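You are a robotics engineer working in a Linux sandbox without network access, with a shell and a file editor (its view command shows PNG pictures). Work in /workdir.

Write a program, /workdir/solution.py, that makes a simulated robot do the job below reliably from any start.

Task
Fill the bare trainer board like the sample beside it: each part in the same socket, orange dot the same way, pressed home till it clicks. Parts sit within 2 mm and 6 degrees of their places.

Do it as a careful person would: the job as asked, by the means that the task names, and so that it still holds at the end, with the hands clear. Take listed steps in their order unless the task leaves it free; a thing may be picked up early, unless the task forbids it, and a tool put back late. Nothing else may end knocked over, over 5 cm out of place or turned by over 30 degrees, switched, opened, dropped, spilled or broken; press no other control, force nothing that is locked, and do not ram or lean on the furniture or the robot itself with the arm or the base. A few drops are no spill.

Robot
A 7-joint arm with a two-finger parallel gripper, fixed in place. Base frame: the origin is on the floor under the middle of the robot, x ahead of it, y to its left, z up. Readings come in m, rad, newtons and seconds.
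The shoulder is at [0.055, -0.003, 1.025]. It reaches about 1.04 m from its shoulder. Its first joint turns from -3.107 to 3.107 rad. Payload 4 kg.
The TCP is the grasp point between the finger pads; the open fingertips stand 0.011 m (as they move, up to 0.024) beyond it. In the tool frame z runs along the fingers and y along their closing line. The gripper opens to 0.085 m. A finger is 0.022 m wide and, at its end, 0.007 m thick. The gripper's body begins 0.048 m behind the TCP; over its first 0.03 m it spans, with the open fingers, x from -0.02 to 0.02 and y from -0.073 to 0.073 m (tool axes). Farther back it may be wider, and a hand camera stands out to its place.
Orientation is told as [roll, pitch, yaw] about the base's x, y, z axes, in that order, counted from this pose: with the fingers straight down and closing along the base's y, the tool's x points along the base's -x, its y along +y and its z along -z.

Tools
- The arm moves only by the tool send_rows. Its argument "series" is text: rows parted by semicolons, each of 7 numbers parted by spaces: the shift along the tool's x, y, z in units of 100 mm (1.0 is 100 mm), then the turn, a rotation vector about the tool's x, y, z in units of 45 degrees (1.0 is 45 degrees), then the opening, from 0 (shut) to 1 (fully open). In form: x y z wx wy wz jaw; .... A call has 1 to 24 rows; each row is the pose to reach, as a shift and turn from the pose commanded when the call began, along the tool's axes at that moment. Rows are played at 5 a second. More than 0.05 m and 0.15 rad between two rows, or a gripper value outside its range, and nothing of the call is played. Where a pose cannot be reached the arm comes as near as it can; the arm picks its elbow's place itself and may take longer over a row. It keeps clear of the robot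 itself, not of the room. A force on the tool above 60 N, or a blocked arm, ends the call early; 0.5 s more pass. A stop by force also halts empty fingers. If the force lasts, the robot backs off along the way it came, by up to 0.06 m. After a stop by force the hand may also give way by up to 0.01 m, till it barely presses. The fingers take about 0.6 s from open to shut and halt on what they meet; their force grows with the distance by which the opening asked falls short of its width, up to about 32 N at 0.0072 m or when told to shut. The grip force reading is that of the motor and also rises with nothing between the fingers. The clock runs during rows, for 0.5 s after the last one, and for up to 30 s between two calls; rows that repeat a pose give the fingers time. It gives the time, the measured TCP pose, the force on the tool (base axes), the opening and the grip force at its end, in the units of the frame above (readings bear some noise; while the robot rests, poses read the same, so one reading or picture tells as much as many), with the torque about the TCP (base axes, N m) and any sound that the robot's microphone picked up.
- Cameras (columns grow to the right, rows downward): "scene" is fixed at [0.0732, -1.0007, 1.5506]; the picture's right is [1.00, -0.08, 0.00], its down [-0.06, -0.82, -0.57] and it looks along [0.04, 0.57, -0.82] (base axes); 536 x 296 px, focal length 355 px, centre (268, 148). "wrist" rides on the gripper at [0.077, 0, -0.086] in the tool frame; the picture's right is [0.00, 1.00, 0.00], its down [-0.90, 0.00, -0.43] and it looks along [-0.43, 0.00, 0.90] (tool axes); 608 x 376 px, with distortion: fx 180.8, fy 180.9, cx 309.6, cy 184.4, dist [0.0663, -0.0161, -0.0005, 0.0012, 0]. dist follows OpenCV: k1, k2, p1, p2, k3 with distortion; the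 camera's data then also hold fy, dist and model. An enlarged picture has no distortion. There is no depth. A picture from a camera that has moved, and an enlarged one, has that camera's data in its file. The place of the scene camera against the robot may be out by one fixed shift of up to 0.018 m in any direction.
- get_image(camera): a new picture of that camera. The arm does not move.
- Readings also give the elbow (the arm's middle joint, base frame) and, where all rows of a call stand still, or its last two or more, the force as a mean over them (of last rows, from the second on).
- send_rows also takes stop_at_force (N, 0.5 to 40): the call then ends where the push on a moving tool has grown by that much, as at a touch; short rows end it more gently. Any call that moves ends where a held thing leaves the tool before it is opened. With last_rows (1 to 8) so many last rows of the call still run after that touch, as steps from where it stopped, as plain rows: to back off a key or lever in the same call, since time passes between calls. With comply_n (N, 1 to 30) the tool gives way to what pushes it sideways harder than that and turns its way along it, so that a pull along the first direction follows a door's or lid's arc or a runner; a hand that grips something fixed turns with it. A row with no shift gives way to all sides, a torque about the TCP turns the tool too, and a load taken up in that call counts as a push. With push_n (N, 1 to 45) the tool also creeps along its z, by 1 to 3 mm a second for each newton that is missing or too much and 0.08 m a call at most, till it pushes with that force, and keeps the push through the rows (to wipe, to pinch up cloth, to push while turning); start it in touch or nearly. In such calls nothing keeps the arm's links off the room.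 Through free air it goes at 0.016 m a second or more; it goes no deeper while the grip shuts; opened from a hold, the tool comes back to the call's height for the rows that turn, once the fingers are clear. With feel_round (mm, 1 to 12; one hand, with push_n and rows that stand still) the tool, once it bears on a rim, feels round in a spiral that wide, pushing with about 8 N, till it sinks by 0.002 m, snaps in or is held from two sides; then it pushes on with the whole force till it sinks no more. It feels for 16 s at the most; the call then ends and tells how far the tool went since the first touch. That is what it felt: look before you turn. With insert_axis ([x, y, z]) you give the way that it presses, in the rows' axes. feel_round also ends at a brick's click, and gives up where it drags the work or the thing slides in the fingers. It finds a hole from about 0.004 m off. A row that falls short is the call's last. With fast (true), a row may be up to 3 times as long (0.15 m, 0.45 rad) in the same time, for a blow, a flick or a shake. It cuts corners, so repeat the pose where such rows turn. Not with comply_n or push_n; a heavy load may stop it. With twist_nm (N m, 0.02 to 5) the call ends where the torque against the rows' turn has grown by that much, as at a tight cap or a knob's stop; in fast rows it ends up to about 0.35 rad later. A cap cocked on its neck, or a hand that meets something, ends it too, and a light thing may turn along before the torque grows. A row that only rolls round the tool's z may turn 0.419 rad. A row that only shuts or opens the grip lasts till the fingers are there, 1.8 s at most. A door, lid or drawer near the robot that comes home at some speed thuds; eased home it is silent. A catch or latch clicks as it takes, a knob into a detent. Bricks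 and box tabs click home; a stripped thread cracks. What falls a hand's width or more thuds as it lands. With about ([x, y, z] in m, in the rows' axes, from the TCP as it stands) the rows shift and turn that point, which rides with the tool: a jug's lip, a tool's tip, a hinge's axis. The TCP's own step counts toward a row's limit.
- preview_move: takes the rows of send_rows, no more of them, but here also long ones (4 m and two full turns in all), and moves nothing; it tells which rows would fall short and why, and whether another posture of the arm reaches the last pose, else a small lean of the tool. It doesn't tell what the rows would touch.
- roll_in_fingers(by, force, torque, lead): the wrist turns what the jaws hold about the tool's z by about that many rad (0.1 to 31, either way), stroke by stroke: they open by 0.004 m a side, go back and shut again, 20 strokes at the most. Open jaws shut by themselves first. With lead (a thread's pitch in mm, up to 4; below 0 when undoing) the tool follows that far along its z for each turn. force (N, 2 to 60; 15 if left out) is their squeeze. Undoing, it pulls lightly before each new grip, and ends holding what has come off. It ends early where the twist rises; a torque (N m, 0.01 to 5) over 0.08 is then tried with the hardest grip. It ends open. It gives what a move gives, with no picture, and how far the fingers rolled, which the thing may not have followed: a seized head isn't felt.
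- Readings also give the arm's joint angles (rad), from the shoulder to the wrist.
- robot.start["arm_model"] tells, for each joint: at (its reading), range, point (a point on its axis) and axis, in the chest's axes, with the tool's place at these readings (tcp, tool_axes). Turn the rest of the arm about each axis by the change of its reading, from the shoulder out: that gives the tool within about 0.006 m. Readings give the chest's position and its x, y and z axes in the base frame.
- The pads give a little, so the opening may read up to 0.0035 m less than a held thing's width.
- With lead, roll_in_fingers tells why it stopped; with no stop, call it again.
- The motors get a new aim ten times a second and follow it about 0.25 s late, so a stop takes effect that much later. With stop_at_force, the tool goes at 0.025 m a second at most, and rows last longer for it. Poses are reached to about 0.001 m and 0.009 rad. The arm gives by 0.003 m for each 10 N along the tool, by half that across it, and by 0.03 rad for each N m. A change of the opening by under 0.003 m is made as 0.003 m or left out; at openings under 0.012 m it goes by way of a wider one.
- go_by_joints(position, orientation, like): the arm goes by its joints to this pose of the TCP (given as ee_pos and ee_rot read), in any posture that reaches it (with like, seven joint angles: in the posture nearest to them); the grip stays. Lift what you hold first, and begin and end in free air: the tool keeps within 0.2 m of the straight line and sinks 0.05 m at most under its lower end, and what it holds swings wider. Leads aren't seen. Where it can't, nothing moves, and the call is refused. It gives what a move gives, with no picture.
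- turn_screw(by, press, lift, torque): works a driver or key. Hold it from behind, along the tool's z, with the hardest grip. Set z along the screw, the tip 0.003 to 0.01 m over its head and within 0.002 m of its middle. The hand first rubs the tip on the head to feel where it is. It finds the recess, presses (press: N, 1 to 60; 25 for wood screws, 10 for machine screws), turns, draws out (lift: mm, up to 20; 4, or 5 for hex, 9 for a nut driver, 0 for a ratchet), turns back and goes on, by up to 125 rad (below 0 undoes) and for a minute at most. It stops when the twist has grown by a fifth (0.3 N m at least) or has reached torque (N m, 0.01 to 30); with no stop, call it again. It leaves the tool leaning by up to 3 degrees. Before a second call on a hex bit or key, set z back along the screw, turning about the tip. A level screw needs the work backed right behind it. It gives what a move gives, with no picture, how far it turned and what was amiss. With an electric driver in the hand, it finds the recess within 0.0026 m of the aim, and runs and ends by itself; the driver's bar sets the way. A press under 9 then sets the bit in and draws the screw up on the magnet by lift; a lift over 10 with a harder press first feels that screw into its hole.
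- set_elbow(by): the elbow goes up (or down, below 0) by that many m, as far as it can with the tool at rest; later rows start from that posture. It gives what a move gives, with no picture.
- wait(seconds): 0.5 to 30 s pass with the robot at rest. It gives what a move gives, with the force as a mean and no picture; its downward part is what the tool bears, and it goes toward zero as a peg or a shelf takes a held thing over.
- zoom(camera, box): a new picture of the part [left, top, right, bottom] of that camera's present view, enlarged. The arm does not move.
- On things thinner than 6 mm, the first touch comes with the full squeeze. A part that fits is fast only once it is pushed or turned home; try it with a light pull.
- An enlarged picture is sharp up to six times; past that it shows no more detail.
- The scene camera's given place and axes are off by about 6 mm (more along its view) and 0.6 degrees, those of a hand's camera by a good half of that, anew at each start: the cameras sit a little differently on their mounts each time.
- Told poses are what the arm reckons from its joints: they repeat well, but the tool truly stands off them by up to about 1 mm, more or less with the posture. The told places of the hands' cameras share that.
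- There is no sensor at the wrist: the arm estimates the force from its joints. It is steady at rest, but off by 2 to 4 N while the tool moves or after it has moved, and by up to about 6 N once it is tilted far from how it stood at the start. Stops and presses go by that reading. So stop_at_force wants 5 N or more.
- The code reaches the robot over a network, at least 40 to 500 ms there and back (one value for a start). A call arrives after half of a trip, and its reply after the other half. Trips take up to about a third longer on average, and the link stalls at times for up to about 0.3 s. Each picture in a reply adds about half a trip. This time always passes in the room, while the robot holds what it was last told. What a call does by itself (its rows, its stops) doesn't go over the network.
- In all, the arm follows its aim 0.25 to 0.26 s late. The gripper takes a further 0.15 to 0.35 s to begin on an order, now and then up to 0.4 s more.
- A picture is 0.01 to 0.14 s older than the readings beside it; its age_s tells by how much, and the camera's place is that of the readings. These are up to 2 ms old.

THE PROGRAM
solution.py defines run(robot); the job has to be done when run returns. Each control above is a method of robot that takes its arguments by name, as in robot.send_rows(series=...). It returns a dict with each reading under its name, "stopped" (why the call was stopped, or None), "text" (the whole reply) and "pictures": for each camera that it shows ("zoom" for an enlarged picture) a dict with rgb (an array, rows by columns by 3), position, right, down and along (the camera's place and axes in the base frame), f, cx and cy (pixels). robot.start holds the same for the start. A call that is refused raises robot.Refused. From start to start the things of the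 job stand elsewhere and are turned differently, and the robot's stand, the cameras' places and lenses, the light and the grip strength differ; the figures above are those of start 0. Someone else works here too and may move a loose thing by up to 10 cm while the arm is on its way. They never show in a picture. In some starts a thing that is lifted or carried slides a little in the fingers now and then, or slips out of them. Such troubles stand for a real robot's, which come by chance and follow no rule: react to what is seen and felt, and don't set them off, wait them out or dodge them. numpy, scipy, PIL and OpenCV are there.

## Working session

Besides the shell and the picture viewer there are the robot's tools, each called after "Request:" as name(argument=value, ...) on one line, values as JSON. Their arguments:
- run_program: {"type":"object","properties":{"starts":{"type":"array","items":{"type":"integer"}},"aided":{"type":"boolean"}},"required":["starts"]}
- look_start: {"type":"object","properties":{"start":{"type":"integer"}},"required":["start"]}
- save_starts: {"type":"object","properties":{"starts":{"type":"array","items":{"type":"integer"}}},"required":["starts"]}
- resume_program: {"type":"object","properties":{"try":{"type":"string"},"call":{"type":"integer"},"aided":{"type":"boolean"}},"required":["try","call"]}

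Start 0 reads:
time: 0.0
ee_pos: [0.2669, -0.3704, 1.0078]
ee_rot: [0.0, 0.0, -0.005]
ft_force: [0.0, 0.0, 0.0]
moment: [0.0, 0.0, 0.0]
finger_gap: 0.0851
grasp_force: 0.1
joint angles: [-1.059, 0.311, 0.007, 1.611, -0.003, 1.22, -2.079]
elbow: [0.1179, -0.115, 1.4251]
chest position: [-0.0001, -0.0001, 1.0247]
chest axes: [[1.0, -0.0004, 0.0], [0.0004, 1.0, 0.0], [0.0, 0.0, 1.0]]
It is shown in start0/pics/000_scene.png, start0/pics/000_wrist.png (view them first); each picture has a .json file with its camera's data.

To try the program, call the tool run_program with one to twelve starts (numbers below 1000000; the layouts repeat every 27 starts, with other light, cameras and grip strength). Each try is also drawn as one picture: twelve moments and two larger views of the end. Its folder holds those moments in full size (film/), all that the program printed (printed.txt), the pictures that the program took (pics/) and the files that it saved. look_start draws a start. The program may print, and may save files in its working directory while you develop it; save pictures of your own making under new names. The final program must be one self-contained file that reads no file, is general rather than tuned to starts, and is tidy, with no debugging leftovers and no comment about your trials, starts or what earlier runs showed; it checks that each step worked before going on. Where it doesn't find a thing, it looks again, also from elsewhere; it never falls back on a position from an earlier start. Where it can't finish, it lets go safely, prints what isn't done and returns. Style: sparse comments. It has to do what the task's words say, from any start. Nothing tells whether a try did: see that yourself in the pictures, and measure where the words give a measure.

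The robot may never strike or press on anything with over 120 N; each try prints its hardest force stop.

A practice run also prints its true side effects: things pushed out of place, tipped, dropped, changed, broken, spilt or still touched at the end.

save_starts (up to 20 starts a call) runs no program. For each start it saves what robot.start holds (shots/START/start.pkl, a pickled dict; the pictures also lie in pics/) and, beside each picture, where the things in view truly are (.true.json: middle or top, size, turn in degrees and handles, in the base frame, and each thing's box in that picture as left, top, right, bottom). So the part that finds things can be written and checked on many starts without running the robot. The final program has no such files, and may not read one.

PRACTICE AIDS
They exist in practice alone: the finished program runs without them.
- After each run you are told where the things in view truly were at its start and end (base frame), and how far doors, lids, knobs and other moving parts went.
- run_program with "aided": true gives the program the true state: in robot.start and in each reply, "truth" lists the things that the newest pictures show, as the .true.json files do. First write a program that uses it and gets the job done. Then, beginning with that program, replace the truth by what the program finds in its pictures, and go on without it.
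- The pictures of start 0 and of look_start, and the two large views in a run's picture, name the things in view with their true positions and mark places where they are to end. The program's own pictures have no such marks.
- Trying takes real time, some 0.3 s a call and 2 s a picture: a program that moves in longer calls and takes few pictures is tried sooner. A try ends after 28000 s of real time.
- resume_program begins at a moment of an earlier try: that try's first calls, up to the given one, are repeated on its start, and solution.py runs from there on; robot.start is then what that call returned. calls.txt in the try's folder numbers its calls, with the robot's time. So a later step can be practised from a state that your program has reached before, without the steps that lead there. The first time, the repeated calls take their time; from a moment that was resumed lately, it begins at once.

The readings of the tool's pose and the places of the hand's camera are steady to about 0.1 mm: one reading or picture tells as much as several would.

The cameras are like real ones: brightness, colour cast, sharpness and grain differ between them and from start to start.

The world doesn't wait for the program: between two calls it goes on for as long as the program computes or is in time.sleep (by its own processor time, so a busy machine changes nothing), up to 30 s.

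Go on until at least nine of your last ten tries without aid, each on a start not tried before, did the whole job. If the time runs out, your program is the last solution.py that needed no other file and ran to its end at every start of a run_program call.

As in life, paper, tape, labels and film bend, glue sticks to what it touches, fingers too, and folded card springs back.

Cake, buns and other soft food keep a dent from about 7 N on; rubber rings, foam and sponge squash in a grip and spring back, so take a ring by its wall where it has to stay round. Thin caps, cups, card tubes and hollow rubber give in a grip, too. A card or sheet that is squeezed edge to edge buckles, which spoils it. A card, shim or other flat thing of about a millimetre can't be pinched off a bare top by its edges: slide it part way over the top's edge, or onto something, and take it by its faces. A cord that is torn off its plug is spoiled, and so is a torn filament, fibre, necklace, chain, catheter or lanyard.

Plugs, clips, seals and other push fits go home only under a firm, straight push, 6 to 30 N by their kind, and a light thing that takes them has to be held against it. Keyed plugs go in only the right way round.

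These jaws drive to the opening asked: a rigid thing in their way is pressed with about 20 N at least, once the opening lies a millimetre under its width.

```bash
cd /workdir; ls -laR . | head -50; cat start0/pics/*.json; nproc; python3 -c "import cv2, scipy, numpy; print(cv2.__version__, scipy.__version__, numpy.__version__)"
```

```text
.:
total 16
drwxr-xr-x  4 agent agent 4096 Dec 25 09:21 .
drwxr-xr-x 22 root  root  4096 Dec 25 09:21 ..
drwxr-xr-x  2 agent agent 4096 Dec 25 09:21 pics
drwxr-xr-x  3 agent agent 4096 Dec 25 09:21 start0

./pics:
total 8
drwxr-xr-x 2 agent agent 4096 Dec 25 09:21 .
drwxr-xr-x 4 agent agent 4096 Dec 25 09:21 ..

./start0:
total 12
drwxr-xr-x 3 agent agent 4096 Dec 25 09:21 .
drwxr-xr-x 4 agent agent 4096 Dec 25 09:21 ..
drwxr-xr-x 2 agent agent 4096 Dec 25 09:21 pics

./start0/pics:
total 616
drwxr-xr-x 2 agent agent   4096 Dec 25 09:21 .
drwxr-xr-x 3 agent agent   4096 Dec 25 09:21 ..
-rw-r--r-- 1 agent agent    198 Jan  1  1970 000_scene.json
-rw-r--r-- 1 agent agent 269377 Jan  1  1970 000_scene.png
-rw-r--r-- 1 agent agent    275 Jan  1  1970 000_wrist.json
-rw-r--r-- 1 agent agent 341032 Jan  1  1970 000_wrist.png
{"position": [0.0732, -1.0007, 1.5506], "right": [0.997, -0.0775, 0.0], "down": [-0.0635, -0.8169, -0.5732], "along": [0.0444, 0.5715, -0.8194], "f": 355.2, "cx": 268.0, "cy": 148.0, "age_s": 0.075}{"position": [0.1903, -0.3697, 1.0941], "right": [0.004, 1.0, 0.0007], "down": [0.9023, -0.0039, 0.4311], "along": [0.4311, -0.0011, -0.9023], "f": 180.8, "cx": 309.6, "cy": 184.4, "fy": 180.9, "dist": [0.0663, -0.0161, -0.0005, 0.0012, 0], "model": "radial", "age_s": 0.045}2
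4.12.0 1.16.1 2.3.5
```

View /workdir/start0/pics/000_scene.png

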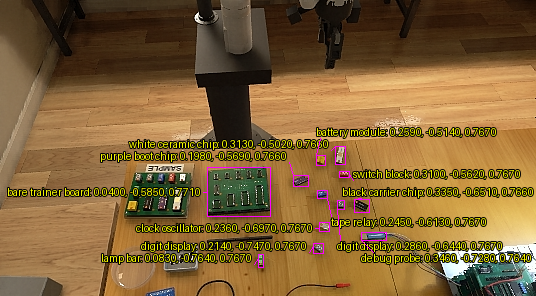

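View /workdir/start0/pics/000_wrist.png

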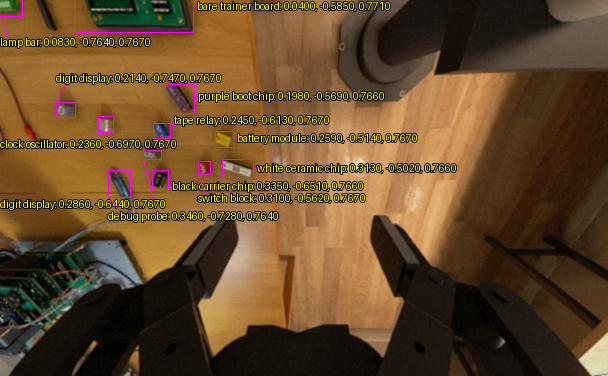

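Request:
save_starts(starts=[0,1,2,3,4,5,6,7,8,9,10,11,12,13])

```text
shots/0: start.pkl, pics/000_scene.true.json, pics/000_wrist.true.json
shots/1: start.pkl, pics/000_scene.true.json, pics/000_wrist.true.json
shots/2: start.pkl, pics/000_scene.true.json, pics/000_wrist.true.json
shots/3: start.pkl, pics/000_scene.true.json, pics/000_wrist.true.json
shots/4: start.pkl, pics/000_scene.true.json, pics/000_wrist.true.json
shots/5: start.pkl, pics/000_scene.true.json, pics/000_wrist.true.json
shots/6: start.pkl, pics/000_scene.true.json, pics/000_wrist.true.json
shots/7: start.pkl, pics/000_scene.true.json, pics/000_wrist.true.json
shots/8: start.pkl, pics/000_scene.true.json, pics/000_wrist.true.json
shots/9: start.pkl, pics/000_scene.true.json, pics/000_wrist.true.json
shots/10: start.pkl, pics/000_scene.true.json, pics/000_wrist.true.json
shots/11: start.pkl, pics/000_scene.true.json, pics/000_wrist.true.json
shots/12: start.pkl, pics/000_scene.true.json, pics/000_wrist.true.json
shots/13: start.pkl, pics/000_scene.true.json, pics/000_wrist.true.json
```

Request:
look_start(start=1)

```text
time: 0.0
ee_pos: [-0.0895, -0.4598, 1.0201]
ee_rot: [0.002, 0.0, 0.0]
ft_force: [0.0, 0.0, 0.0]
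moment: [0.0, 0.0, 0.0]
finger_gap: 0.0851
grasp_force: 0.0
joint angles: [-1.658, 0.447, 0.363, 1.386, -0.157, 1.339, -1.117]
elbow: [0.0382, -0.1828, 1.4031]
chest position: [0.0001, -0.0, 1.0248]
chest axes: [[1.0, 0.0, 0.0], [0.0, 1.0, 0.0], [0.0, 0.0, 1.0]]
pictures: runs/002_start1/pics/000_scene.png, runs/002_start1/pics/000_wrist.png
```

```bash
cd /workdir; cat shots/0/pics/000_scene.true.json; echo; cat shots/1/pics/000_scene.true.json; ls shots/0/pics; python3 -c "
import pickle
s=pickle.load(open('shots/0/start.pkl','rb'))
for k,v in s.items():
    if k!='pictures': print(k,v)
for k,v in s['pictures'].items(): print(k,{a:(b if a!='rgb' else b.shape) for a,b in v.items()})
"
```

```text
{"time_s": 0.0, "things": [{"name": "white ceramic chip", "centre": [0.313, -0.502, 0.766], "size": [0.018, 0.051, 0.012], "yaw": 159.0, "tilt": 0, "foot_top_z": [0.76, 0.771], "box": [335, 146, 345, 164]}, {"name": "purple boot chip", "centre": [0.198, -0.569, 0.766], "size": [0.018, 0.036, 0.012], "yaw": -69.0, "tilt": 0, "foot_top_z": [0.76, 0.771], "box": [293, 175, 308, 186]}, {"name": "black carrier chip", "centre": [0.335, -0.651, 0.766], "size": [0.018, 0.031, 0.012], "yaw": 54.0, "tilt": 0, "foot_top_z": [0.76, 0.771], "box": [354, 199, 369, 212]}, {"name": "battery module", "centre": [0.259, -0.514, 0.767], "size": [0.018, 0.022, 0.013], "yaw": 153.0, "tilt": 0, "foot_top_z": [0.76, 0.773], "box": [316, 155, 325, 165]}, {"name": "lamp bar", "centre": [0.083, -0.764, 0.767], "size": [0.012, 0.026, 0.013], "yaw": 175.0, "tilt": 0, "foot_top_z": [0.76, 0.773], "box": [258, 254, 263, 267]}, {"name": "clock oscillator", "centre": [0.236, -0.697, 0.767], "size": [0.013, 0.021, 0.013], "yaw": 64.0, "tilt": 0, "foot_top_z": [0.76, 0.773], "box": [319, 222, 329, 231]}, {"name":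 "switch block", "centre": [0.31, -0.562, 0.767], "size": [0.012, 0.022, 0.013], "yaw": 84.0, "tilt": 0, "foot_top_z": [0.76, 0.773], "box": [339, 171, 349, 177]}, {"name": "tape relay", "centre": [0.245, -0.613, 0.767], "size": [0.012, 0.021, 0.013], "yaw": -79.0, "tilt": 0, "foot_top_z": [0.76, 0.773], "box": [317, 190, 327, 198]}, {"name": "digit display", "centre": [0.286, -0.644, 0.767], "size": [0.013, 0.019, 0.013], "yaw": -7.0, "tilt": 0, "foot_top_z": [0.76, 0.773], "box": [337, 200, 344, 209]}, {"name": "digit display", "centre": [0.214, -0.747, 0.767], "size": [0.013, 0.019, 0.013], "yaw": 47.0, "tilt": 0, "foot_top_z": [0.76, 0.773], "box": [313, 243, 323, 253]}, {"name": "bare trainer board", "centre": [0.04, -0.585, 0.771], "size": [0.15, 0.122, 0.022], "yaw": 180.0, "tilt": 0, "foot_top_z": [0.76, 0.782], "box": [207, 167, 270, 216]}, {"name": "debug probe", "centre": [0.346, -0.728, 0.764], "size": [0.054, 0.016, 0.008], "yaw": 180.0, "tilt": 0, "foot_top_z": [0.76, 0.768], "box": [361, 232, 386, 240]}]}
{"time_s": 0.0, "things": [{"name": "white ceramic chip", "centre": [0.16, -0.709, 0.766], "size": [0.018, 0.051, 0.012], "yaw": 133.0, "tilt": 0, "foot_top_z": [0.76, 0.771], "box": [250, 242, 273, 256]}, {"name": "purple boot chip", "centre": [0.155, -0.606, 0.766], "size": [0.018, 0.036, 0.012], "yaw": 153.0, "tilt": 0, "foot_top_z": [0.76, 0.771], "box": [269, 206, 284, 219]}, {"name": "black carrier chip", "centre": [0.227, -0.587, 0.766], "size": [0.018, 0.031, 0.012], "yaw": -159.0, "tilt": 0, "foot_top_z": [0.76, 0.771], "box": [302, 209, 310, 222]}, {"name": "battery module", "centre": [0.196, -0.511, 0.767], "size": [0.018, 0.022, 0.013], "yaw": 95.0, "tilt": 0, "foot_top_z": [0.76, 0.773], "box": [300, 184, 309, 193]}, {"name": "lamp bar", "centre":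 [0.347, -0.575, 0.767], "size": [0.012, 0.026, 0.013], "yaw": -166.0, "tilt": 0, "foot_top_z": [0.76, 0.773], "box": [352, 223, 358, 235]}, {"name": "clock oscillator", "centre": [0.35, -0.517, 0.767], "size": [0.013, 0.021, 0.013], "yaw": -122.0, "tilt": 0, "foot_top_z": [0.76, 0.773], "box": [357, 206, 366, 215]}, {"name": "switch block", "centre": [0.288, -0.501, 0.767], "size": [0.012, 0.022, 0.013], "yaw": 3.0, "tilt": 0, "foot_top_z": [0.76, 0.773], "box": [336, 192, 343, 202]}, {"name": "tape relay", "centre": [0.229, -0.736, 0.767], "size": [0.012, 0.021, 0.013], "yaw": -161.0, "tilt": 0, "foot_top_z": [0.76, 0.773], "box": [282, 266, 288, 277]}, {"name": "digit display", "centre": [0.135, -0.448, 0.767], "size": [0.013, 0.019, 0.013], "yaw": 14.0, "tilt": 0, "foot_top_z": [0.76, 0.773], "box": [289, 160, 294, 168]}, {"name": "digit display", "centre": [0.23, -0.494, 0.767], "size": [0.013, 0.019, 0.013], "yaw": -179.0, "tilt": 0, "foot_top_z": [0.76, 0.773], "box": [315, 183, 322, 192]}, {"name": "finished sample board", "centre": [-0.134, -0.565, 0.776], "size": [0.15, 0.153, 0.032], "yaw": 176.0, "tilt": 0, "foot_top_z": [0.76, 0.792], "box": [149, 138, 225, 196]}, {"name": "bare trainer board", "centre": [0.04, -0.535, 0.771], "size": [0.15, 0.122, 0.022], "yaw": 180.0, "tilt": 0, "foot_top_z": [0.76, 0.782], "box": [213, 152, 281, 204]}, {"name": "flux brush", "centre": [0.04, -0.669, 0.766], "size": [0.15, 0.014, 0.019], "yaw": -180.0, "tilt": 90, "foot_top_z": [0.758, 0.775], "box": [197, 202, 253, 226]}, {"name": "dead logic chip", "centre": [-0.07, -0.695, 0.768], "size": [0.008, 0.019, 0.007], "yaw": 175.0, "tilt": 0, "foot_top_z": [0.764, 0.771]}, {"name": "dead logic chip", "centre": [-0.09, -0.697, 0.768], "size": [0.008, 0.019, 0.007], "yaw": -179.0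, "tilt": 0, "foot_top_z": [0.764, 0.771]}, {"name": "scrap tray", "centre": [-0.09, -0.695, 0.77], "size": [0.07, 0.056, 0.02], "yaw": 180.0, "tilt": 0, "foot_top_z": [0.76, 0.78], "box": [156, 191, 191, 221]}]}000_scene.json
000_scene.png
000_scene.true.json
000_wrist.json
000_wrist.png
000_wrist.true.json
stopped None
text time: 0.0
ee_pos: [0.2669, -0.3704, 1.0078]
ee_rot: [0.0, 0.0, -0.005]
ft_force: [0.0, 0.0, 0.0]
moment: [0.0, 0.0, 0.0]
finger_gap: 0.0851
grasp_force: 0.1
joint angles: [-1.059, 0.311, 0.007, 1.611, -0.003, 1.22, -2.079]
elbow: [0.1179, -0.115, 1.4251]
chest position: [-0.0001, -0.0001, 1.0247]
chest axes: [[1.0, -0.0004, 0.0], [0.0004, 1.0, 0.0], [0.0, 0.0, 1.0]]
time 0.0
ee_pos [0.2669, -0.3704, 1.0078]
ee_rot [0.0, 0.0, -0.005]
ft_force [0.0, 0.0, 0.0]
moment [0.0, 0.0, 0.0]
finger_gap 0.0851
grasp_force 0.1
joint angles [-1.059, 0.311, 0.007, 1.611, -0.003, 1.22, -2.079]
elbow [0.1179, -0.115, 1.4251]
chest position [-0.0001, -0.0001, 1.0247]
chest axes [[1.0, -0.0004, 0.0], [0.0004, 1.0, 0.0], [0.0, 0.0, 1.0]]
arm_model {'at': [-1.05941, 0.31137, 0.00716, 1.61024, -0.00297, 1.21999, -2.07851], 'range': [[-3.05433, 3.05433], [-2.19911, 2.19911], [-3.05433, 3.05433], [0.03491, 2.53073], [-3.05433, 3.05433], [-2.04204, 2.04204], [-3.05433, 3.05433]], 'point': [[0.06, 0.0, -0.1284], [0.0553, -0.0026, 0.0], [0.0813, -0.0619, 0.2003], [0.1184, -0.1151, 0.4005], [0.2185, -0.2834, 0.3289], [0.2667, -0.3704, 0.2925], [0.2669, -0.3703, 0.125]], 'axis': [[0.0, 0.0, 1.0], [0.872, 0.4894, 0.0], [-0.1499, 0.2671, -0.9519], [0.8753, 0.4835, -0.0022], [-0.4534, 0.8224, 0.3437], [0.8758, 0.4826, 0.0006], [-0.0006, -0.0002, 1.0]], 'slides': [False, False, False, False, False, False, False], 'tcp': [0.267, -0.3703, -0.017], 'tool_axes': [[-1.0, 0.004, -0.0006],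 [0.004, 1.0, 0.0002], [0.0006, 0.0002, -1.0]]}
scene {'position': array([ 0.0732, -1.0007,  1.5506]), 'right': array([ 0.997 , -0.0775,  0.    ]), 'down': array([-0.0635, -0.8169, -0.5732]), 'along': array([ 0.0444,  0.5715, -0.8194]), 'f': 355.2, 'cx': 268.0, 'cy': 148.0, 'age_s': 0.075, 'rgb': (296, 536, 3)}
wrist {'position': array([ 0.1903, -0.3697,  1.0941]), 'right': array([4.e-03, 1.e+00, 7.e-04]), 'down': array([ 0.9023, -0.0039,  0.4311]), 'along': array([ 0.4311, -0.0011, -0.9023]), 'f': 180.8, 'cx': 309.6, 'cy': 184.4, 'fy': 180.9, 'dist': array([ 0.0663, -0.0161, -0.0005,  0.0012,  0.    ]), 'model': 'radial', 'age_s': 0.045, 'rgb': (376, 608, 3)}
```

View /workdir/runs/002_start1/pics/000_scene.png

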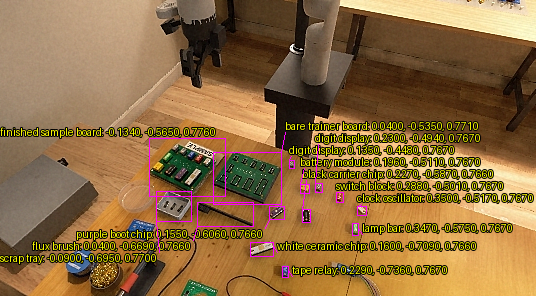

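```bash
cd /workdir; python3 -c "
import json,pickle
for s in range(14):
    d={}
    st=pickle.load(open(f'shots/{s}/start.pkl','rb'))
    print('---',s, st['ee_pos'], st['ee_rot'], st['chest position'], st['arm_model']['point'][1], st['pictures']['scene']['position'], st['pictures']['scene']['f'],st['pictures']['wrist']['f'],st['pictures']['wrist']['rgb'].shape)
    for c in ['scene','wrist']:
        for t in json.load(open(f'shots/{s}/pics/000_{c}.true.json'))['things']:
            d[(t['name'],tuple(t['centre']))]=t
    for k,t in d.items(): print('   ',t['name'],t['centre'],t['size'],t['yaw'],t['foot_top_z'])
" | head -300
```

```text
--- 0 [0.2669, -0.3704, 1.0078] [0.0, 0.0, -0.005] [-0.0001, -0.0001, 1.0247] [0.0553, -0.0026, 0.0] [ 0.0732 -1.0007  1.5506] 355.2 180.8 (376, 608, 3)
    white ceramic chip [0.313, -0.502, 0.766] [0.018, 0.051, 0.012] 159.0 [0.76, 0.771]
    purple boot chip [0.198, -0.569, 0.766] [0.018, 0.036, 0.012] -69.0 [0.76, 0.771]
    black carrier chip [0.335, -0.651, 0.766] [0.018, 0.031, 0.012] 54.0 [0.76, 0.771]
    battery module [0.259, -0.514, 0.767] [0.018, 0.022, 0.013] 153.0 [0.76, 0.773]
    lamp bar [0.083, -0.764, 0.767] [0.012, 0.026, 0.013] 175.0 [0.76, 0.773]
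    clock oscillator [0.236, -0.697, 0.767] [0.013, 0.021, 0.013] 64.0 [0.76, 0.773]
    switch block [0.31, -0.562, 0.767] [0.012, 0.022, 0.013] 84.0 [0.76, 0.773]
    tape relay [0.245, -0.613, 0.767] [0.012, 0.021, 0.013] -79.0 [0.76, 0.773]
    digit display [0.286, -0.644, 0.767] [0.013, 0.019, 0.013] -7.0 [0.76, 0.773]
    digit display [0.214, -0.747, 0.767] [0.013, 0.019, 0.013] 47.0 [0.76, 0.773]
    bare trainer board [0.04, -0.585, 0.771] [0.15, 0.122, 0.022] 180.0 [0.76, 0.782]
    debug probe [0.346, -0.728, 0.764] [0.054, 0.016, 0.008] 180.0 [0.76, 0.768]
--- 1 [-0.0895, -0.4598, 1.0201] [0.002, 0.0, 0.0] [0.0001, -0.0, 1.0248] [0.0546, 0.0005, 0.0] [ 0.3132 -0.9936  1.4755] 318.4 180.8 (376, 608, 3)
    white ceramic chip [0.16, -0.709, 0.766] [0.018, 0.051, 0.012] 133.0 [0.76, 0.771]
    purple boot chip [0.155, -0.606, 0.766] [0.018, 0.036, 0.012] 153.0 [0.76, 0.771]
    black carrier chip [0.227, -0.587, 0.766] [0.018, 0.031, 0.012] -159.0 [0.76, 0.771]
    battery module [0.196, -0.511, 0.767] [0.018, 0.022, 0.013] 95.0 [0.76, 0.773]
    lamp bar [0.347, -0.575, 0.767] [0.012, 0.026, 0.013] -166.0 [0.76, 0.773]
    clock oscillator [0.35, -0.517, 0.767] [0.013, 0.021, 0.013] -122.0 [0.76, 0.773]
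    switch block [0.288, -0.501, 0.767] [0.012, 0.022, 0.013] 3.0 [0.76, 0.773]
    tape relay [0.229, -0.736, 0.767] [0.012, 0.021, 0.013] -161.0 [0.76, 0.773]
    digit display [0.135, -0.448, 0.767] [0.013, 0.019, 0.013] 14.0 [0.76, 0.773]
    digit display [0.23, -0.494, 0.767] [0.013, 0.019, 0.013] -179.0 [0.76, 0.773]
    finished sample board [-0.134, -0.565, 0.776] [0.15, 0.153, 0.032] 176.0 [0.76, 0.792]
    bare trainer board [0.04, -0.535, 0.771] [0.15, 0.122, 0.022] 180.0 [0.76, 0.782]
    flux brush [0.04, -0.669, 0.766] [0.15, 0.014, 0.019] -180.0 [0.758, 0.775]
    dead logic chip [-0.07, -0.695, 0.768] [0.008, 0.019, 0.007] 175.0 [0.764, 0.771]
    dead logic chip [-0.09, -0.697, 0.768] [0.008, 0.019, 0.007] -179.0 [0.764, 0.771]
    scrap tray [-0.09, -0.695, 0.77] [0.07, 0.056, 0.02] 180.0 [0.76, 0.78]
--- 2 [0.2011, -0.4135, 1.0039] [0.0, 0.0, 0.0] [-0.0, -0.0002, 1.0248] [0.0549, -0.0018, 0.0] [-0.2773 -0.7909  1.4965] 357.1 180.8 (376, 608, 3)
    white ceramic chip [0.118, -0.44, 0.766] [0.018, 0.051, 0.012] -76.0 [0.76, 0.771]
    purple boot chip [0.422, -0.495, 0.766] [0.018, 0.036, 0.012] -85.0 [0.76, 0.771]
    black carrier chip [0.354, -0.532, 0.766] [0.018, 0.031, 0.012] -108.0 [0.76, 0.771]
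    battery module [0.33, -0.693, 0.767] [0.018, 0.022, 0.013] -8.0 [0.76, 0.773]
    lamp bar [0.231, -0.599, 0.767] [0.012, 0.026, 0.013] 165.0 [0.76, 0.773]
    clock oscillator [0.223, -0.746, 0.767] [0.013, 0.021, 0.013] -123.0 [0.76, 0.773]
    switch block [0.21, -0.425, 0.767] [0.012, 0.022, 0.013] -99.0 [0.76, 0.773]
    tape relay [0.336, -0.625, 0.767] [0.012, 0.021, 0.013] 98.0 [0.76, 0.773]
    digit display [0.069, -0.625, 0.767] [0.013, 0.019, 0.013] -77.0 [0.76, 0.773]
    digit display [0.375, -0.573, 0.767] [0.013, 0.019, 0.013] -77.0 [0.76, 0.773]
    bare trainer board [0.09, -0.535, 0.771] [0.15, 0.122, 0.022] 180.0 [0.76, 0.782]
    flux brush [0.09, -0.669, 0.766] [0.15, 0.014, 0.019] -180.0 [0.758, 0.775]
    finished sample board [-0.083, -0.542, 0.776] [0.15, 0.153, 0.032] -177.0 [0.76, 0.792]
    debug probe [0.396, -0.678, 0.764] [0.054, 0.016, 0.008] 180.0 [0.76, 0.768]
    dead logic chip [-0.02, -0.695, 0.768] [0.008, 0.019, 0.007] 175.0 [0.764, 0.771]
    dead logic chip [-0.04, -0.697, 0.768] [0.008, 0.019, 0.007] -179.0 [0.764, 0.771]
--- 3 [-0.1457, -0.3466, 1.0772] [-0.002, 0.002, -0.002] [-0.0, 0.0001, 1.0248] [0.0554, 0.0027, 0.0] [ 0.4278 -0.6389  1.5699] 341.2 180.8 (376, 608, 3)
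    white ceramic chip [0.219, -0.47, 0.766] [0.018, 0.051, 0.012] -81.0 [0.76, 0.771]
    purple boot chip [0.211, -0.397, 0.766] [0.018, 0.036, 0.012] 91.0 [0.76, 0.771]
    black carrier chip [0.153, -0.431, 0.766] [0.018, 0.031, 0.012] 54.0 [0.76, 0.771]
    battery module [0.059, -0.579, 0.767] [0.018, 0.022, 0.013] -113.0 [0.76, 0.773]
    lamp bar [0.111, -0.577, 0.767] [0.012, 0.026, 0.013] -120.0 [0.76, 0.773]
    clock oscillator [0.163, -0.694, 0.767] [0.013, 0.021, 0.013] 104.0 [0.76, 0.773]
    switch block [0.16, -0.385, 0.767] [0.012, 0.022, 0.013] -43.0 [0.76, 0.773]
    tape relay [0.169, -0.566, 0.767] [0.012, 0.021, 0.013] -24.0 [0.76, 0.773]
    digit display [0.179, -0.649, 0.767] [0.013, 0.019, 0.013] -140.0 [0.76, 0.773]
    digit display [0.15, -0.475, 0.767] [0.013, 0.019, 0.013] -61.0 [0.76, 0.773]
    finished sample board [-0.137, -0.499, 0.776] [0.15, 0.153, 0.032] 177.0 [0.76, 0.792]
    bare trainer board [0.04, -0.485, 0.771] [0.15, 0.122, 0.022] 180.0 [0.76, 0.782]
    dead logic chip [-0.11, -0.649, 0.768] [0.008, 0.019, 0.007] -173.0 [0.764, 0.771]
    dead logic chip [-0.09, -0.647, 0.768] [0.008, 0.019, 0.007] -179.0 [0.764, 0.771]
    scrap tray [-0.09, -0.645, 0.77] [0.07, 0.056, 0.02] 180.0 [0.76, 0.78]
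    dead logic chip [-0.07, -0.645, 0.768] [0.008, 0.019, 0.007] 175.0 [0.764, 0.771]
--- 4 [-0.0178, -0.4333, 1.0501] [0.0, 0.0, 0.0] [0.0, -0.0, 1.0248] [0.0547, 0.001, 0.0] [ 0.5993 -0.577   1.4395] 343.9 180.8 (376, 608, 3)
    white ceramic chip [0.125, -0.517, 0.766] [0.018, 0.051, 0.012] 157.0 [0.76, 0.771]
    purple boot chip [0.118, -0.601, 0.766] [0.018, 0.036, 0.012] 103.0 [0.76, 0.771]
    black carrier chip [0.175, -0.597, 0.766] [0.018, 0.031, 0.012] -95.0 [0.76, 0.771]
    battery module [0.198, -0.525, 0.767] [0.018, 0.022, 0.013] 148.0 [0.76, 0.773]
    lamp bar [0.125, -0.667, 0.767] [0.012, 0.026, 0.013] -13.0 [0.76, 0.773]
    clock oscillator [0.117, -0.452, 0.767] [0.013, 0.021, 0.013] -30.0 [0.76, 0.773]
    switch block [0.262, -0.58, 0.767] [0.012, 0.022, 0.013] -162.0 [0.76, 0.773]
    tape relay [0.218, -0.601, 0.767] [0.012, 0.021, 0.013] -1.0 [0.76, 0.773]
    digit display [0.225, -0.647, 0.767] [0.013, 0.019, 0.013] 41.0 [0.76, 0.773]
    digit display [0.308, -0.503, 0.767] [0.013, 0.019, 0.013] -49.0 [0.76, 0.773]
    bare trainer board [-0.01, -0.535, 0.771] [0.15, 0.122, 0.022] 180.0 [0.76, 0.782]
    finished sample board [-0.199, -0.518, 0.776] [0.15, 0.153, 0.032] 177.0 [0.76, 0.792]
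    flux brush [-0.01, -0.669, 0.766] [0.15, 0.014, 0.019] 180.0 [0.758, 0.775]
    dead logic chip [-0.12, -0.695, 0.768] [0.008, 0.019, 0.007] 175.0 [0.764, 0.771]
    dead logic chip [-0.14, -0.697, 0.768] [0.008, 0.019, 0.007] -179.0 [0.764, 0.771]
    scrap tray [-0.14, -0.695, 0.77] [0.07, 0.056, 0.02] 180.0 [0.76, 0.78]
--- 5 [-0.0425, -0.458, 1.0457] [-0.002, 0.002, -0.002] [0.0001, -0.0, 1.0248] [0.0546, 0.0004, 0.0] [ 0.4708 -0.9513  1.5499] 337.7 180.8 (376, 608, 3)
    white ceramic chip [0.309, -0.671, 0.766] [0.018, 0.051, 0.012] 4.0 [0.76, 0.771]
    purple boot chip [0.146, -0.491, 0.766] [0.018, 0.036, 0.012] -99.0 [0.76, 0.771]
    black carrier chip [0.296, -0.573, 0.766] [0.018, 0.031, 0.012] 84.0 [0.76, 0.771]
    battery module [0.268, -0.527, 0.767] [0.018, 0.022, 0.013] -106.0 [0.76, 0.773]
    lamp bar [0.35, -0.626, 0.767] [0.012, 0.026, 0.013] 123.0 [0.76, 0.773]
    clock oscillator [0.394, -0.481, 0.767] [0.013, 0.021, 0.013] 119.0 [0.76, 0.773]
    switch block [0.48, -0.562, 0.767] [0.012, 0.022, 0.013] -122.0 [0.76, 0.773]
    tape relay [0.289, -0.776, 0.767] [0.012, 0.021, 0.013] 3.0 [0.76, 0.773]
    digit display [0.412, -0.527, 0.767] [0.013, 0.019, 0.013] 77.0 [0.76, 0.773]
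    digit display [0.456, -0.511, 0.767] [0.013, 0.019, 0.013] 117.0 [0.76, 0.773]
    finished sample board [-0.051, -0.6, 0.776] [0.15, 0.153, 0.032] 175.0 [0.76, 0.792]
    bare trainer board [0.14, -0.585, 0.771] [0.15, 0.122, 0.022] 180.0 [0.76, 0.782]
    dead logic chip [-0.01, -0.749, 0.768] [0.008, 0.019, 0.007] -173.0 [0.764, 0.771]
    dead logic chip [0.01, -0.747, 0.768] [0.008, 0.019, 0.007] -179.0 [0.764, 0.771]
    scrap tray [0.01, -0.745, 0.77] [0.07, 0.056, 0.02] 180.0 [0.76, 0.78]
    dead logic chip [0.03, -0.745, 0.768] [0.008, 0.019, 0.007] 175.0 [0.764, 0.771]
--- 6 [0.186, -0.4212, 1.0619] [-0.002, -0.002, 0.002] [-0.0, -0.0, 1.0246] [0.0548, -0.0015, 0.0] [-0.4238 -0.5965  1.5104] 371.9 180.8 (376, 608, 3)
    white ceramic chip [0.234, -0.608, 0.766] [0.018, 0.051, 0.012] 112.0 [0.76, 0.771]
    purple boot chip [0.238, -0.712, 0.766] [0.018, 0.036, 0.012] -156.0 [0.76, 0.771]
    black carrier chip [0.14, -0.439, 0.766] [0.018, 0.031, 0.012] 97.0 [0.76, 0.771]
    battery module [0.096, -0.622, 0.767] [0.018, 0.022, 0.013] -11.0 [0.76, 0.773]
    lamp bar [0.191, -0.539, 0.767] [0.012, 0.026, 0.013] -55.0 [0.76, 0.773]
    clock oscillator [0.336, -0.53, 0.767] [0.013, 0.021, 0.013] 42.0 [0.76, 0.773]
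    switch block [0.277, -0.439, 0.767] [0.012, 0.022, 0.013] 78.0 [0.76, 0.773]
    tape relay [0.291, -0.615, 0.767] [0.012, 0.021, 0.013] -101.0 [0.76, 0.773]
    digit display [0.152, -0.605, 0.767] [0.013, 0.019, 0.013] -38.0 [0.76, 0.773]
    digit display [0.205, -0.481, 0.767] [0.013, 0.019, 0.013] 75.0 [0.76, 0.773]
    bare trainer board [0.04, -0.535, 0.771] [0.15, 0.122, 0.022] 180.0 [0.76, 0.782]
    flux brush [0.04, -0.669, 0.766] [0.15, 0.014, 0.019] 180.0 [0.758, 0.775]
    debug probe [0.346, -0.678, 0.764] [0.054, 0.016, 0.008] 180.0 [0.76, 0.768]
    finished sample board [-0.132, -0.519, 0.776] [0.15, 0.153, 0.032] 180.0 [0.76, 0.792]
--- 7 [0.3929, -0.2293, 0.9998] [0.0, 0.0, 0.0] [-0.0, -0.0001, 1.0249] [0.0587, -0.0052, 0.0] [ 0.521  -1.0335  1.3549] 377.6 180.8 (376, 608, 3)
    white ceramic chip [0.272, -0.679, 0.766] [0.018, 0.051, 0.012] -48.0 [0.76, 0.771]
    purple boot chip [0.184, -0.621, 0.766] [0.018, 0.036, 0.012] 10.0 [0.76, 0.771]
    black carrier chip [0.345, -0.601, 0.766] [0.018, 0.031, 0.012] -49.0 [0.76, 0.771]
    battery module [0.242, -0.564, 0.767] [0.018, 0.022, 0.013] -150.0 [0.76, 0.773]
    lamp bar [0.157, -0.685, 0.767] [0.012, 0.026, 0.013] -145.0 [0.76, 0.773]
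    clock oscillator [0.269, -0.612, 0.767] [0.013, 0.021, 0.013] 55.0 [0.76, 0.773]
    switch block [0.208, -0.518, 0.767] [0.012, 0.022, 0.013] -66.0 [0.76, 0.773]
    tape relay [0.386, -0.532, 0.767] [0.012, 0.021, 0.013] 47.0 [0.76, 0.773]
    digit display [0.203, -0.713, 0.767] [0.013, 0.019, 0.013] -96.0 [0.76, 0.773]
    digit display [0.283, -0.556, 0.767] [0.013, 0.019, 0.013] -70.0 [0.76, 0.773]
--- 8 [0.2875, -0.3694, 1.0367] [0.0, 0.002, -0.002] [-0.0001, -0.0001, 1.0247] [0.0554, -0.0028, 0.0] [ 0.9279 -0.6461  1.6229] 406.6 180.8 (376, 608, 3)
    white ceramic chip [0.187, -0.453, 0.766] [0.018, 0.051, 0.012] -144.0 [0.76, 0.771]
    purple boot chip [0.298, -0.627, 0.766] [0.018, 0.036, 0.012] -61.0 [0.76, 0.771]
    black carrier chip [0.3, -0.51, 0.766] [0.018, 0.031, 0.012] 138.0 [0.76, 0.771]
    battery module [0.094, -0.643, 0.767] [0.018, 0.022, 0.013] -141.0 [0.76, 0.773]
    lamp bar [0.095, -0.704, 0.767] [0.012, 0.026, 0.013] 140.0 [0.76, 0.773]
    clock oscillator [0.15, -0.59, 0.767] [0.013, 0.021, 0.013] 83.0 [0.76, 0.773]
    switch block [0.154, -0.686, 0.767] [0.012, 0.022, 0.013] 168.0 [0.76, 0.773]
    tape relay [0.006, -0.443, 0.767] [0.012, 0.021, 0.013] -34.0 [0.76, 0.773]
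    digit display [0.101, -0.504, 0.767] [0.013, 0.019, 0.013] -152.0 [0.76, 0.773]
    digit display [0.136, -0.626, 0.767] [0.013, 0.019, 0.013] 37.0 [0.76, 0.773]
    debug probe [0.296, -0.678, 0.764] [0.054, 0.016, 0.008] 180.0 [0.76, 0.768]
    bare trainer board [-0.01, -0.535, 0.771] [0.15, 0.122, 0.022] 180.0 [0.76, 0.782]
--- 9 [0.0664, -0.4179, 1.0457] [0.0, 0.0, 0.0] [0.0001, 0.0002, 1.0248] [0.0546, -0.0001, 0.0] [-0.1775 -1.0871  1.3227] 406.6 180.8 (376, 608, 3)
    white ceramic chip [0.288, -0.692, 0.766] [0.018, 0.051, 0.012] 102.0 [0.76, 0.771]
    purple boot chip [0.274, -0.509, 0.766] [0.018, 0.036, 0.012] 138.0 [0.76, 0.771]
    black carrier chip [0.21, -0.669, 0.766] [0.018, 0.031, 0.012] 81.0 [0.76, 0.771]
    battery module [0.267, -0.572, 0.767] [0.018, 0.022, 0.013] -47.0 [0.76, 0.773]
    lamp bar [0.399, -0.555, 0.767] [0.012, 0.026, 0.013] 60.0 [0.76, 0.773]
    clock oscillator [0.354, -0.468, 0.767] [0.013, 0.021, 0.013] 31.0 [0.76, 0.773]
    switch block [0.284, -0.623, 0.767] [0.012, 0.022, 0.013] 55.0 [0.76, 0.773]
    tape relay [0.216, -0.596, 0.767] [0.012, 0.021, 0.013] -10.0 [0.76, 0.773]
    digit display [0.358, -0.571, 0.767] [0.013, 0.019, 0.013] -140.0 [0.76, 0.773]
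    digit display [0.378, -0.515, 0.767] [0.013, 0.019, 0.013] -54.0 [0.76, 0.773]
    bare trainer board [0.09, -0.535, 0.771] [0.15, 0.122, 0.022] 180.0 [0.76, 0.782]
    finished sample board [-0.1, -0.52, 0.776] [0.15, 0.153, 0.032] -180.0 [0.76, 0.792]
    flux brush [0.09, -0.669, 0.766] [0.15, 0.014, 0.019] -180.0 [0.758, 0.775]
    dead logic chip [-0.02, -0.695, 0.768] [0.008, 0.019, 0.007] 175.0 [0.764, 0.771]
    dead logic chip [-0.04, -0.697, 0.768] [0.008, 0.019, 0.007] -179.0 [0.764, 0.771]
    scrap tray [-0.04, -0.695, 0.77] [0.07, 0.056, 0.02] 180.0 [0.76, 0.78]
--- 10 [0.4887, -0.2378, 1.0461] [0.0, 0.0, 0.0] [-0.0002, 0.0, 1.0248] [0.0594, -0.0053, 0.0] [ 0.0872 -1.1299  1.4608] 398.9 180.8 (376, 608, 3)
    white ceramic chip [0.359, -0.554, 0.766] [0.018, 0.051, 0.012] 59.0 [0.76, 0.771]
    purple boot chip [0.184, -0.487, 0.766] [0.018, 0.036, 0.012] -151.0 [0.76, 0.771]
    black carrier chip [0.067, -0.634, 0.766] [0.018, 0.031, 0.012] 94.0 [0.76, 0.771]
    battery module [0.33, -0.629, 0.767] [0.018, 0.022, 0.013] -179.0 [0.76, 0.773]
    lamp bar [0.263, -0.57, 0.767] [0.012, 0.026, 0.013] 37.0 [0.76, 0.773]
    clock oscillator [0.217, -0.7, 0.767] [0.013, 0.021, 0.013] 128.0 [0.76, 0.773]
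    switch block [0.365, -0.449, 0.767] [0.012, 0.022, 0.013] -79.0 [0.76, 0.773]
    tape relay [0.155, -0.579, 0.767] [0.012, 0.021, 0.013] -80.0 [0.76, 0.773]
    digit display [0.216, -0.656, 0.767] [0.013, 0.019, 0.013] 35.0 [0.76, 0.773]
    digit display [0.299, -0.449, 0.767] [0.013, 0.019, 0.013] -154.0 [0.76, 0.773]
--- 11 [0.1008, -0.4426, 1.0911] [0.0, -0.002, 0.0] [-0.0003, 0.0, 1.0247] [0.055, -0.0019, 0.0] [ 0.5073 -1.0193  1.3459] 330.4 180.8 (376, 608, 3)
    white ceramic chip [0.156, -0.594, 0.766] [0.018, 0.051, 0.012] -82.0 [0.76, 0.771]
    purple boot chip [0.288, -0.563, 0.766] [0.018, 0.036, 0.012] 58.0 [0.76, 0.771]
    black carrier chip [0.156, -0.647, 0.766] [0.018, 0.031, 0.012] 124.0 [0.76, 0.771]
    battery module [0.1, -0.549, 0.767] [0.018, 0.022, 0.013] 3.0 [0.76, 0.773]
    lamp bar [0.209, -0.652, 0.767] [0.012, 0.026, 0.013] -121.0 [0.76, 0.773]
    clock oscillator [0.232, -0.78, 0.767] [0.013, 0.021, 0.013] -179.0 [0.76, 0.773]
    switch block [0.187, -0.492, 0.767] [0.012, 0.022, 0.013] 114.0 [0.76, 0.773]
    tape relay [0.107, -0.673, 0.767] [0.012, 0.021, 0.013] -121.0 [0.76, 0.773]
    digit display [0.255, -0.662, 0.767] [0.013, 0.019, 0.013] 164.0 [0.76, 0.773]
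    digit display [0.127, -0.502, 0.767] [0.013, 0.019, 0.013] 84.0 [0.76, 0.773]
    bare trainer board [-0.01, -0.585, 0.771] [0.15, 0.122, 0.022] 180.0 [0.76, 0.782]
    flux brush [-0.01, -0.719, 0.766] [0.15, 0.014, 0.019] -180.0 [0.758, 0.775]
--- 12 [0.3097, -0.3372, 1.0353] [-0.002, 0.0, 0.0] [0.0001, -0.0, 1.0247] [0.0557, -0.0032, 0.0] [ 0.6925 -0.6716  1.4558] 343.0 180.8 (376, 608, 3)
    white ceramic chip [0.388, -0.569, 0.766] [0.018, 0.051, 0.012] 151.0 [0.76, 0.771]
    purple boot chip [0.304, -0.694, 0.766] [0.018, 0.036, 0.012] 36.0 [0.76, 0.771]
    black carrier chip [0.3, -0.616, 0.766] [0.018, 0.031, 0.012] 148.0 [0.76, 0.771]
    battery module [0.333, -0.462, 0.767] [0.018, 0.022, 0.013] 38.0 [0.76, 0.773]
    lamp bar [0.361, -0.661, 0.767] [0.012, 0.026, 0.013] 62.0 [0.76, 0.773]
    clock oscillator [0.227, -0.74, 0.767] [0.013, 0.021, 0.013] -59.0 [0.76, 0.773]
    switch block [0.424, -0.515, 0.767] [0.012, 0.022, 0.013] -94.0 [0.76, 0.773]
    tape relay [0.296, -0.484, 0.767] [0.012, 0.021, 0.013] 178.0 [0.76, 0.773]
    digit display [0.216, -0.626, 0.767] [0.013, 0.019, 0.013] 110.0 [0.76, 0.773]
    digit display [0.427, -0.48, 0.767] [0.013, 0.019, 0.013] 71.0 [0.76, 0.773]
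    bare trainer board [0.14, -0.535, 0.771] [0.15, 0.122, 0.022] 180.0 [0.76, 0.782]
--- 13 [0.5074, -0.1942, 1.0427] [-0.002, 0.0, 0.0] [-0.0, 0.0001, 1.0248] [0.0598, -0.0054, 0.0] [ 0.6339 -1.0322  1.3582] 406.6 180.8 (376, 608, 3)
    white ceramic chip [0.311, -0.487, 0.766] [0.018, 0.051, 0.012] 96.0 [0.76, 0.771]
    purple boot chip [0.382, -0.396, 0.766] [0.018, 0.036, 0.012] 107.0 [0.76, 0.771]
    black carrier chip [0.137, -0.676, 0.766] [0.018, 0.031, 0.012] 153.0 [0.76, 0.771]
    battery module [0.329, -0.611, 0.767] [0.018, 0.022, 0.013] 98.0 [0.76, 0.773]
    lamp bar [0.268, -0.609, 0.767] [0.012, 0.026, 0.013] 124.0 [0.76, 0.773]
    clock oscillator [0.238, -0.41, 0.767] [0.013, 0.021, 0.013] 97.0 [0.76, 0.773]
    switch block [0.414, -0.529, 0.767] [0.012, 0.022, 0.013] -154.0 [0.76, 0.773]
    tape relay [0.176, -0.577, 0.767] [0.012, 0.021, 0.013] 5.0 [0.76, 0.773]
    digit display [0.224, -0.531, 0.767] [0.013, 0.019, 0.013] -120.0 [0.76, 0.773]
    digit display [0.337, -0.44, 0.767] [0.013, 0.019, 0.013] -83.0 [0.76, 0.773]
```

```bash
cd /workdir; python3 -c "
import cv2,numpy as np
ims=[cv2.imread(f'shots/{s}/pics/000_scene.png') for s in range(12)]
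print([i.shape for i in ims])
ims=[cv2.resize(i,(536,296)) for i in ims]
cv2.imwrite('pics/m_scene.png',np.vstack([np.hstack(ims[i:i+3]) for i in range(0,12,3)]))
"
```

```text
[(296, 536, 3), (296, 536, 3), (296, 536, 3), (296, 536, 3), (296, 536, 3), (296, 536, 3), (296, 536, 3), (296, 536, 3), (296, 536, 3), (296, 536, 3), (296, 536, 3), (296, 536, 3)]
```

View /workdir/pics/m_scene.png

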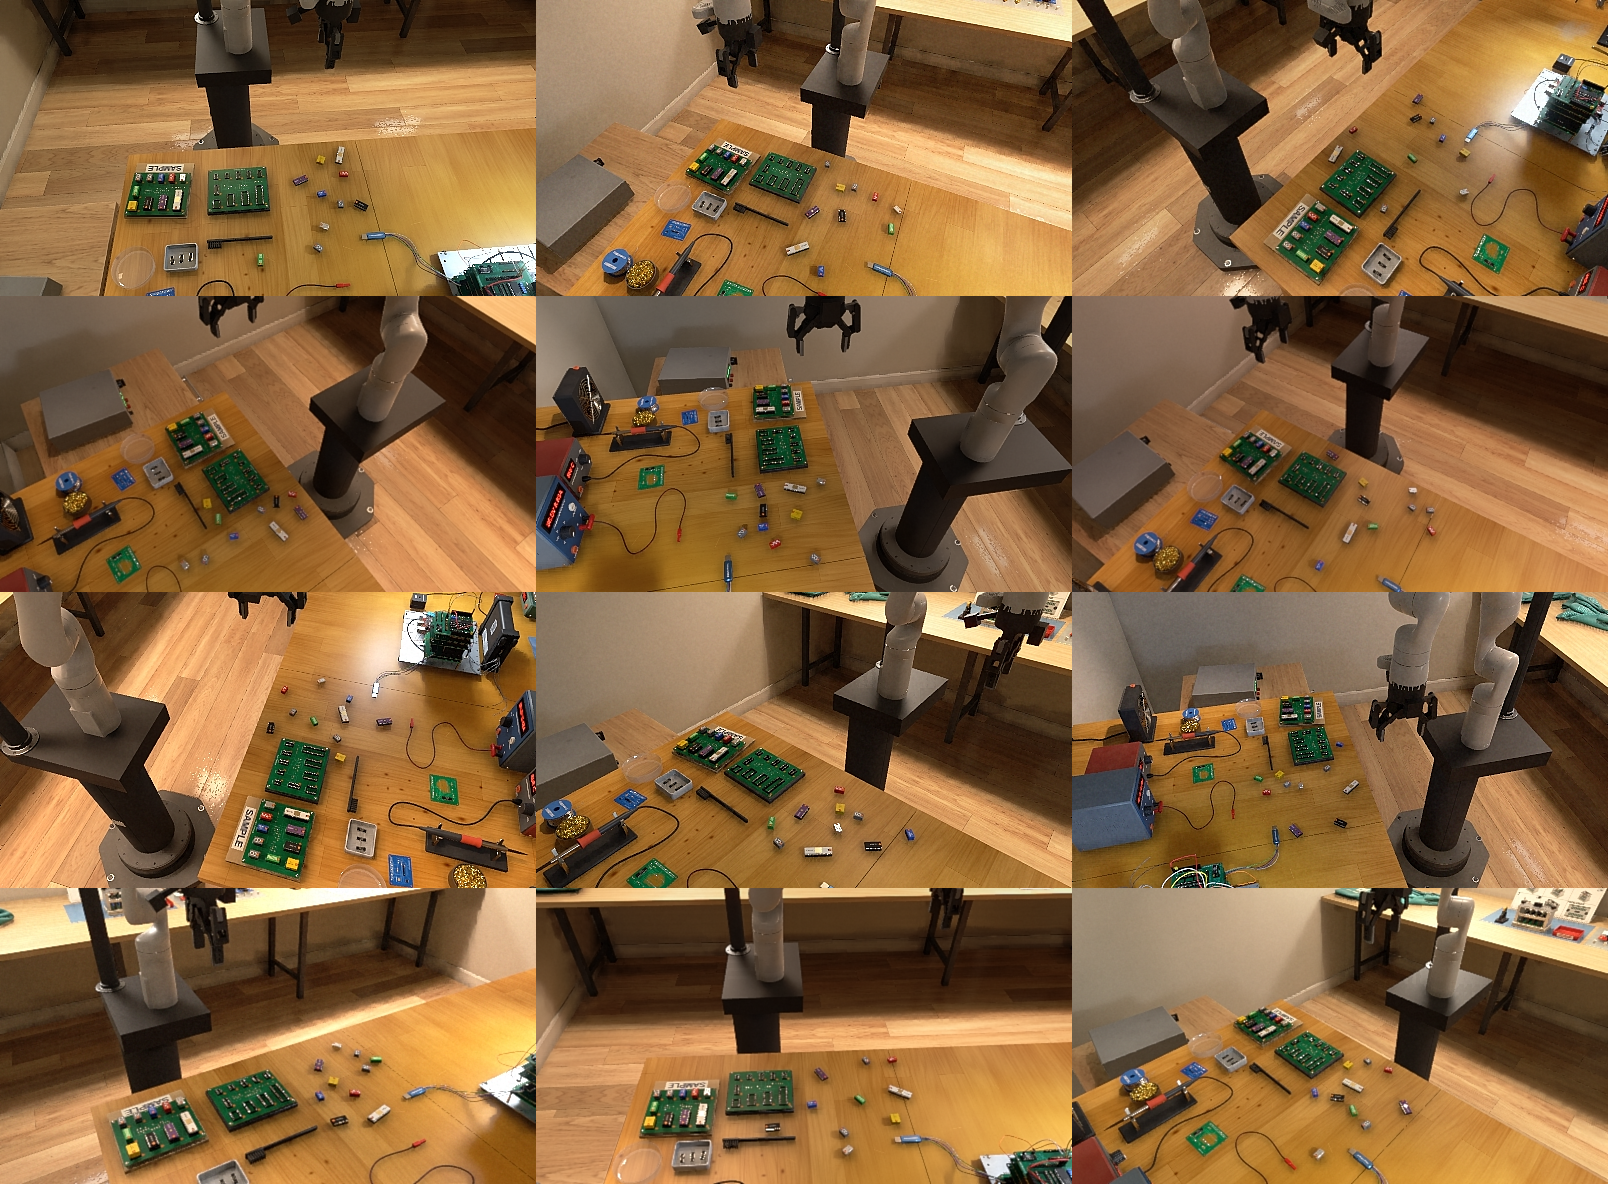

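```bash
mkdir -p /workdir/dev && cd /workdir && cat > dev/base.py <<'EOF'
import numpy as np, cv2, pickle, time
from scipy.spatial.transform import Rotation as Rot
DOWN = np.diag([-1.0, 1.0, -1.0])
def rot_of(rpy): return Rot.from_euler('xyz', rpy).as_matrix() @ DOWN
def rpy_of(R): return Rot.from_matrix(R @ DOWN).as_euler('xyz')
class Arm:
    def __init__(s, robot):
        s.r = robot; s.last = robot.start
        s.p = np.array(s.last['ee_pos'], float); s.R = rot_of(s.last['ee_rot']); s.jaw = 1.0
        s.n = 0
    def rows(s, poses, **kw):
        out = []
        for p, R, j in poses:
            d = s.R.T @ (p - s.p) * 10
            w = Rot.from_matrix(s.R.T @ R).as_rotvec() / (np.pi / 4)
            out.append(' '.join('%.5f' % v for v in [*d, *w, j]))
        s.last = s.r.send_rows(series='; '.join(out), **kw)
        s.p, s.R, s.jaw = poses[-1]
        return s.last
    def move(s, p, R=None, jaw=None, step=0.04, hold=1, **kw):
        p = np.array(p, float); R = s.R if R is None else R; jaw = s.jaw if jaw is None else jaw
        w = Rot.from_matrix(s.R.T @ R).as_rotvec()
        n = int(max(1, np.ceil(np.linalg.norm(p - s.p) / step), np.ceil(np.linalg.norm(w) / 0.14)))
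        P = [(s.p + (p - s.p) * (i / n), s.R @ Rot.from_rotvec(w * i / n).as_matrix(), jaw) for i in range(1, n + 1)]
        P += [P[-1]] * hold
        for i in range(0, len(P), 24): r = s.rows(P[i:i + 24], **kw)
        return r
    def snap(s, name, box=None):
        r = s.r.get_image(camera='wrist') if box is None else s.r.zoom(camera='wrist', box=box)
        pickle.dump(r, open(name + '.pkl', 'wb'))
        return r
EOF
cat dev/base.py > solution.py; cat >> solution.py <<'EOF'
def run(robot):
    a = Arm(robot)
    T = {t['name']: t for t in robot.start['truth']} if isinstance(robot.start['truth'], list) else None
    print(robot.start['truth'])
    b = np.array([0.04, -0.585, 0.771])
    for name, c in [('board', b), ('sample', b + [-0.18, 0, 0])]:
        r = a.move([c[0] + 0.0, c[1], 0.87], rot_of([0, 0, 0]))
        print(r['text'], list(r.keys()), list(r.get('pictures', {}).keys()))
        r = a.snap(name)
        print(r['text'], list(r.keys()))
        r = a.snap(name + '_z', [204, 90, 404, 290])
        print(r['text'], {k: (v if k != 'rgb' else v.shape) for k, v in r['pictures']['zoom'].items()})
        r = a.snap(name + '_z2', [204, 130, 305, 193])
        print(r['text'], {k: (v if k != 'rgb' else v.shape) for k, v in r['pictures']['zoom'].items()})
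        r = a.snap(name + '_z3', [304, 130, 405, 193])
        print(r.get('truth'))
    r = a.move([0.27, -0.58, 0.87], rot_of([0, 0, 0]))
    print(r['text'])
    a.snap('parts'); a.snap('parts_z', [154, 90, 454, 290])
    a.move([0.27, -0.58, 1.0])
EOF
```

```text
(no output)
```

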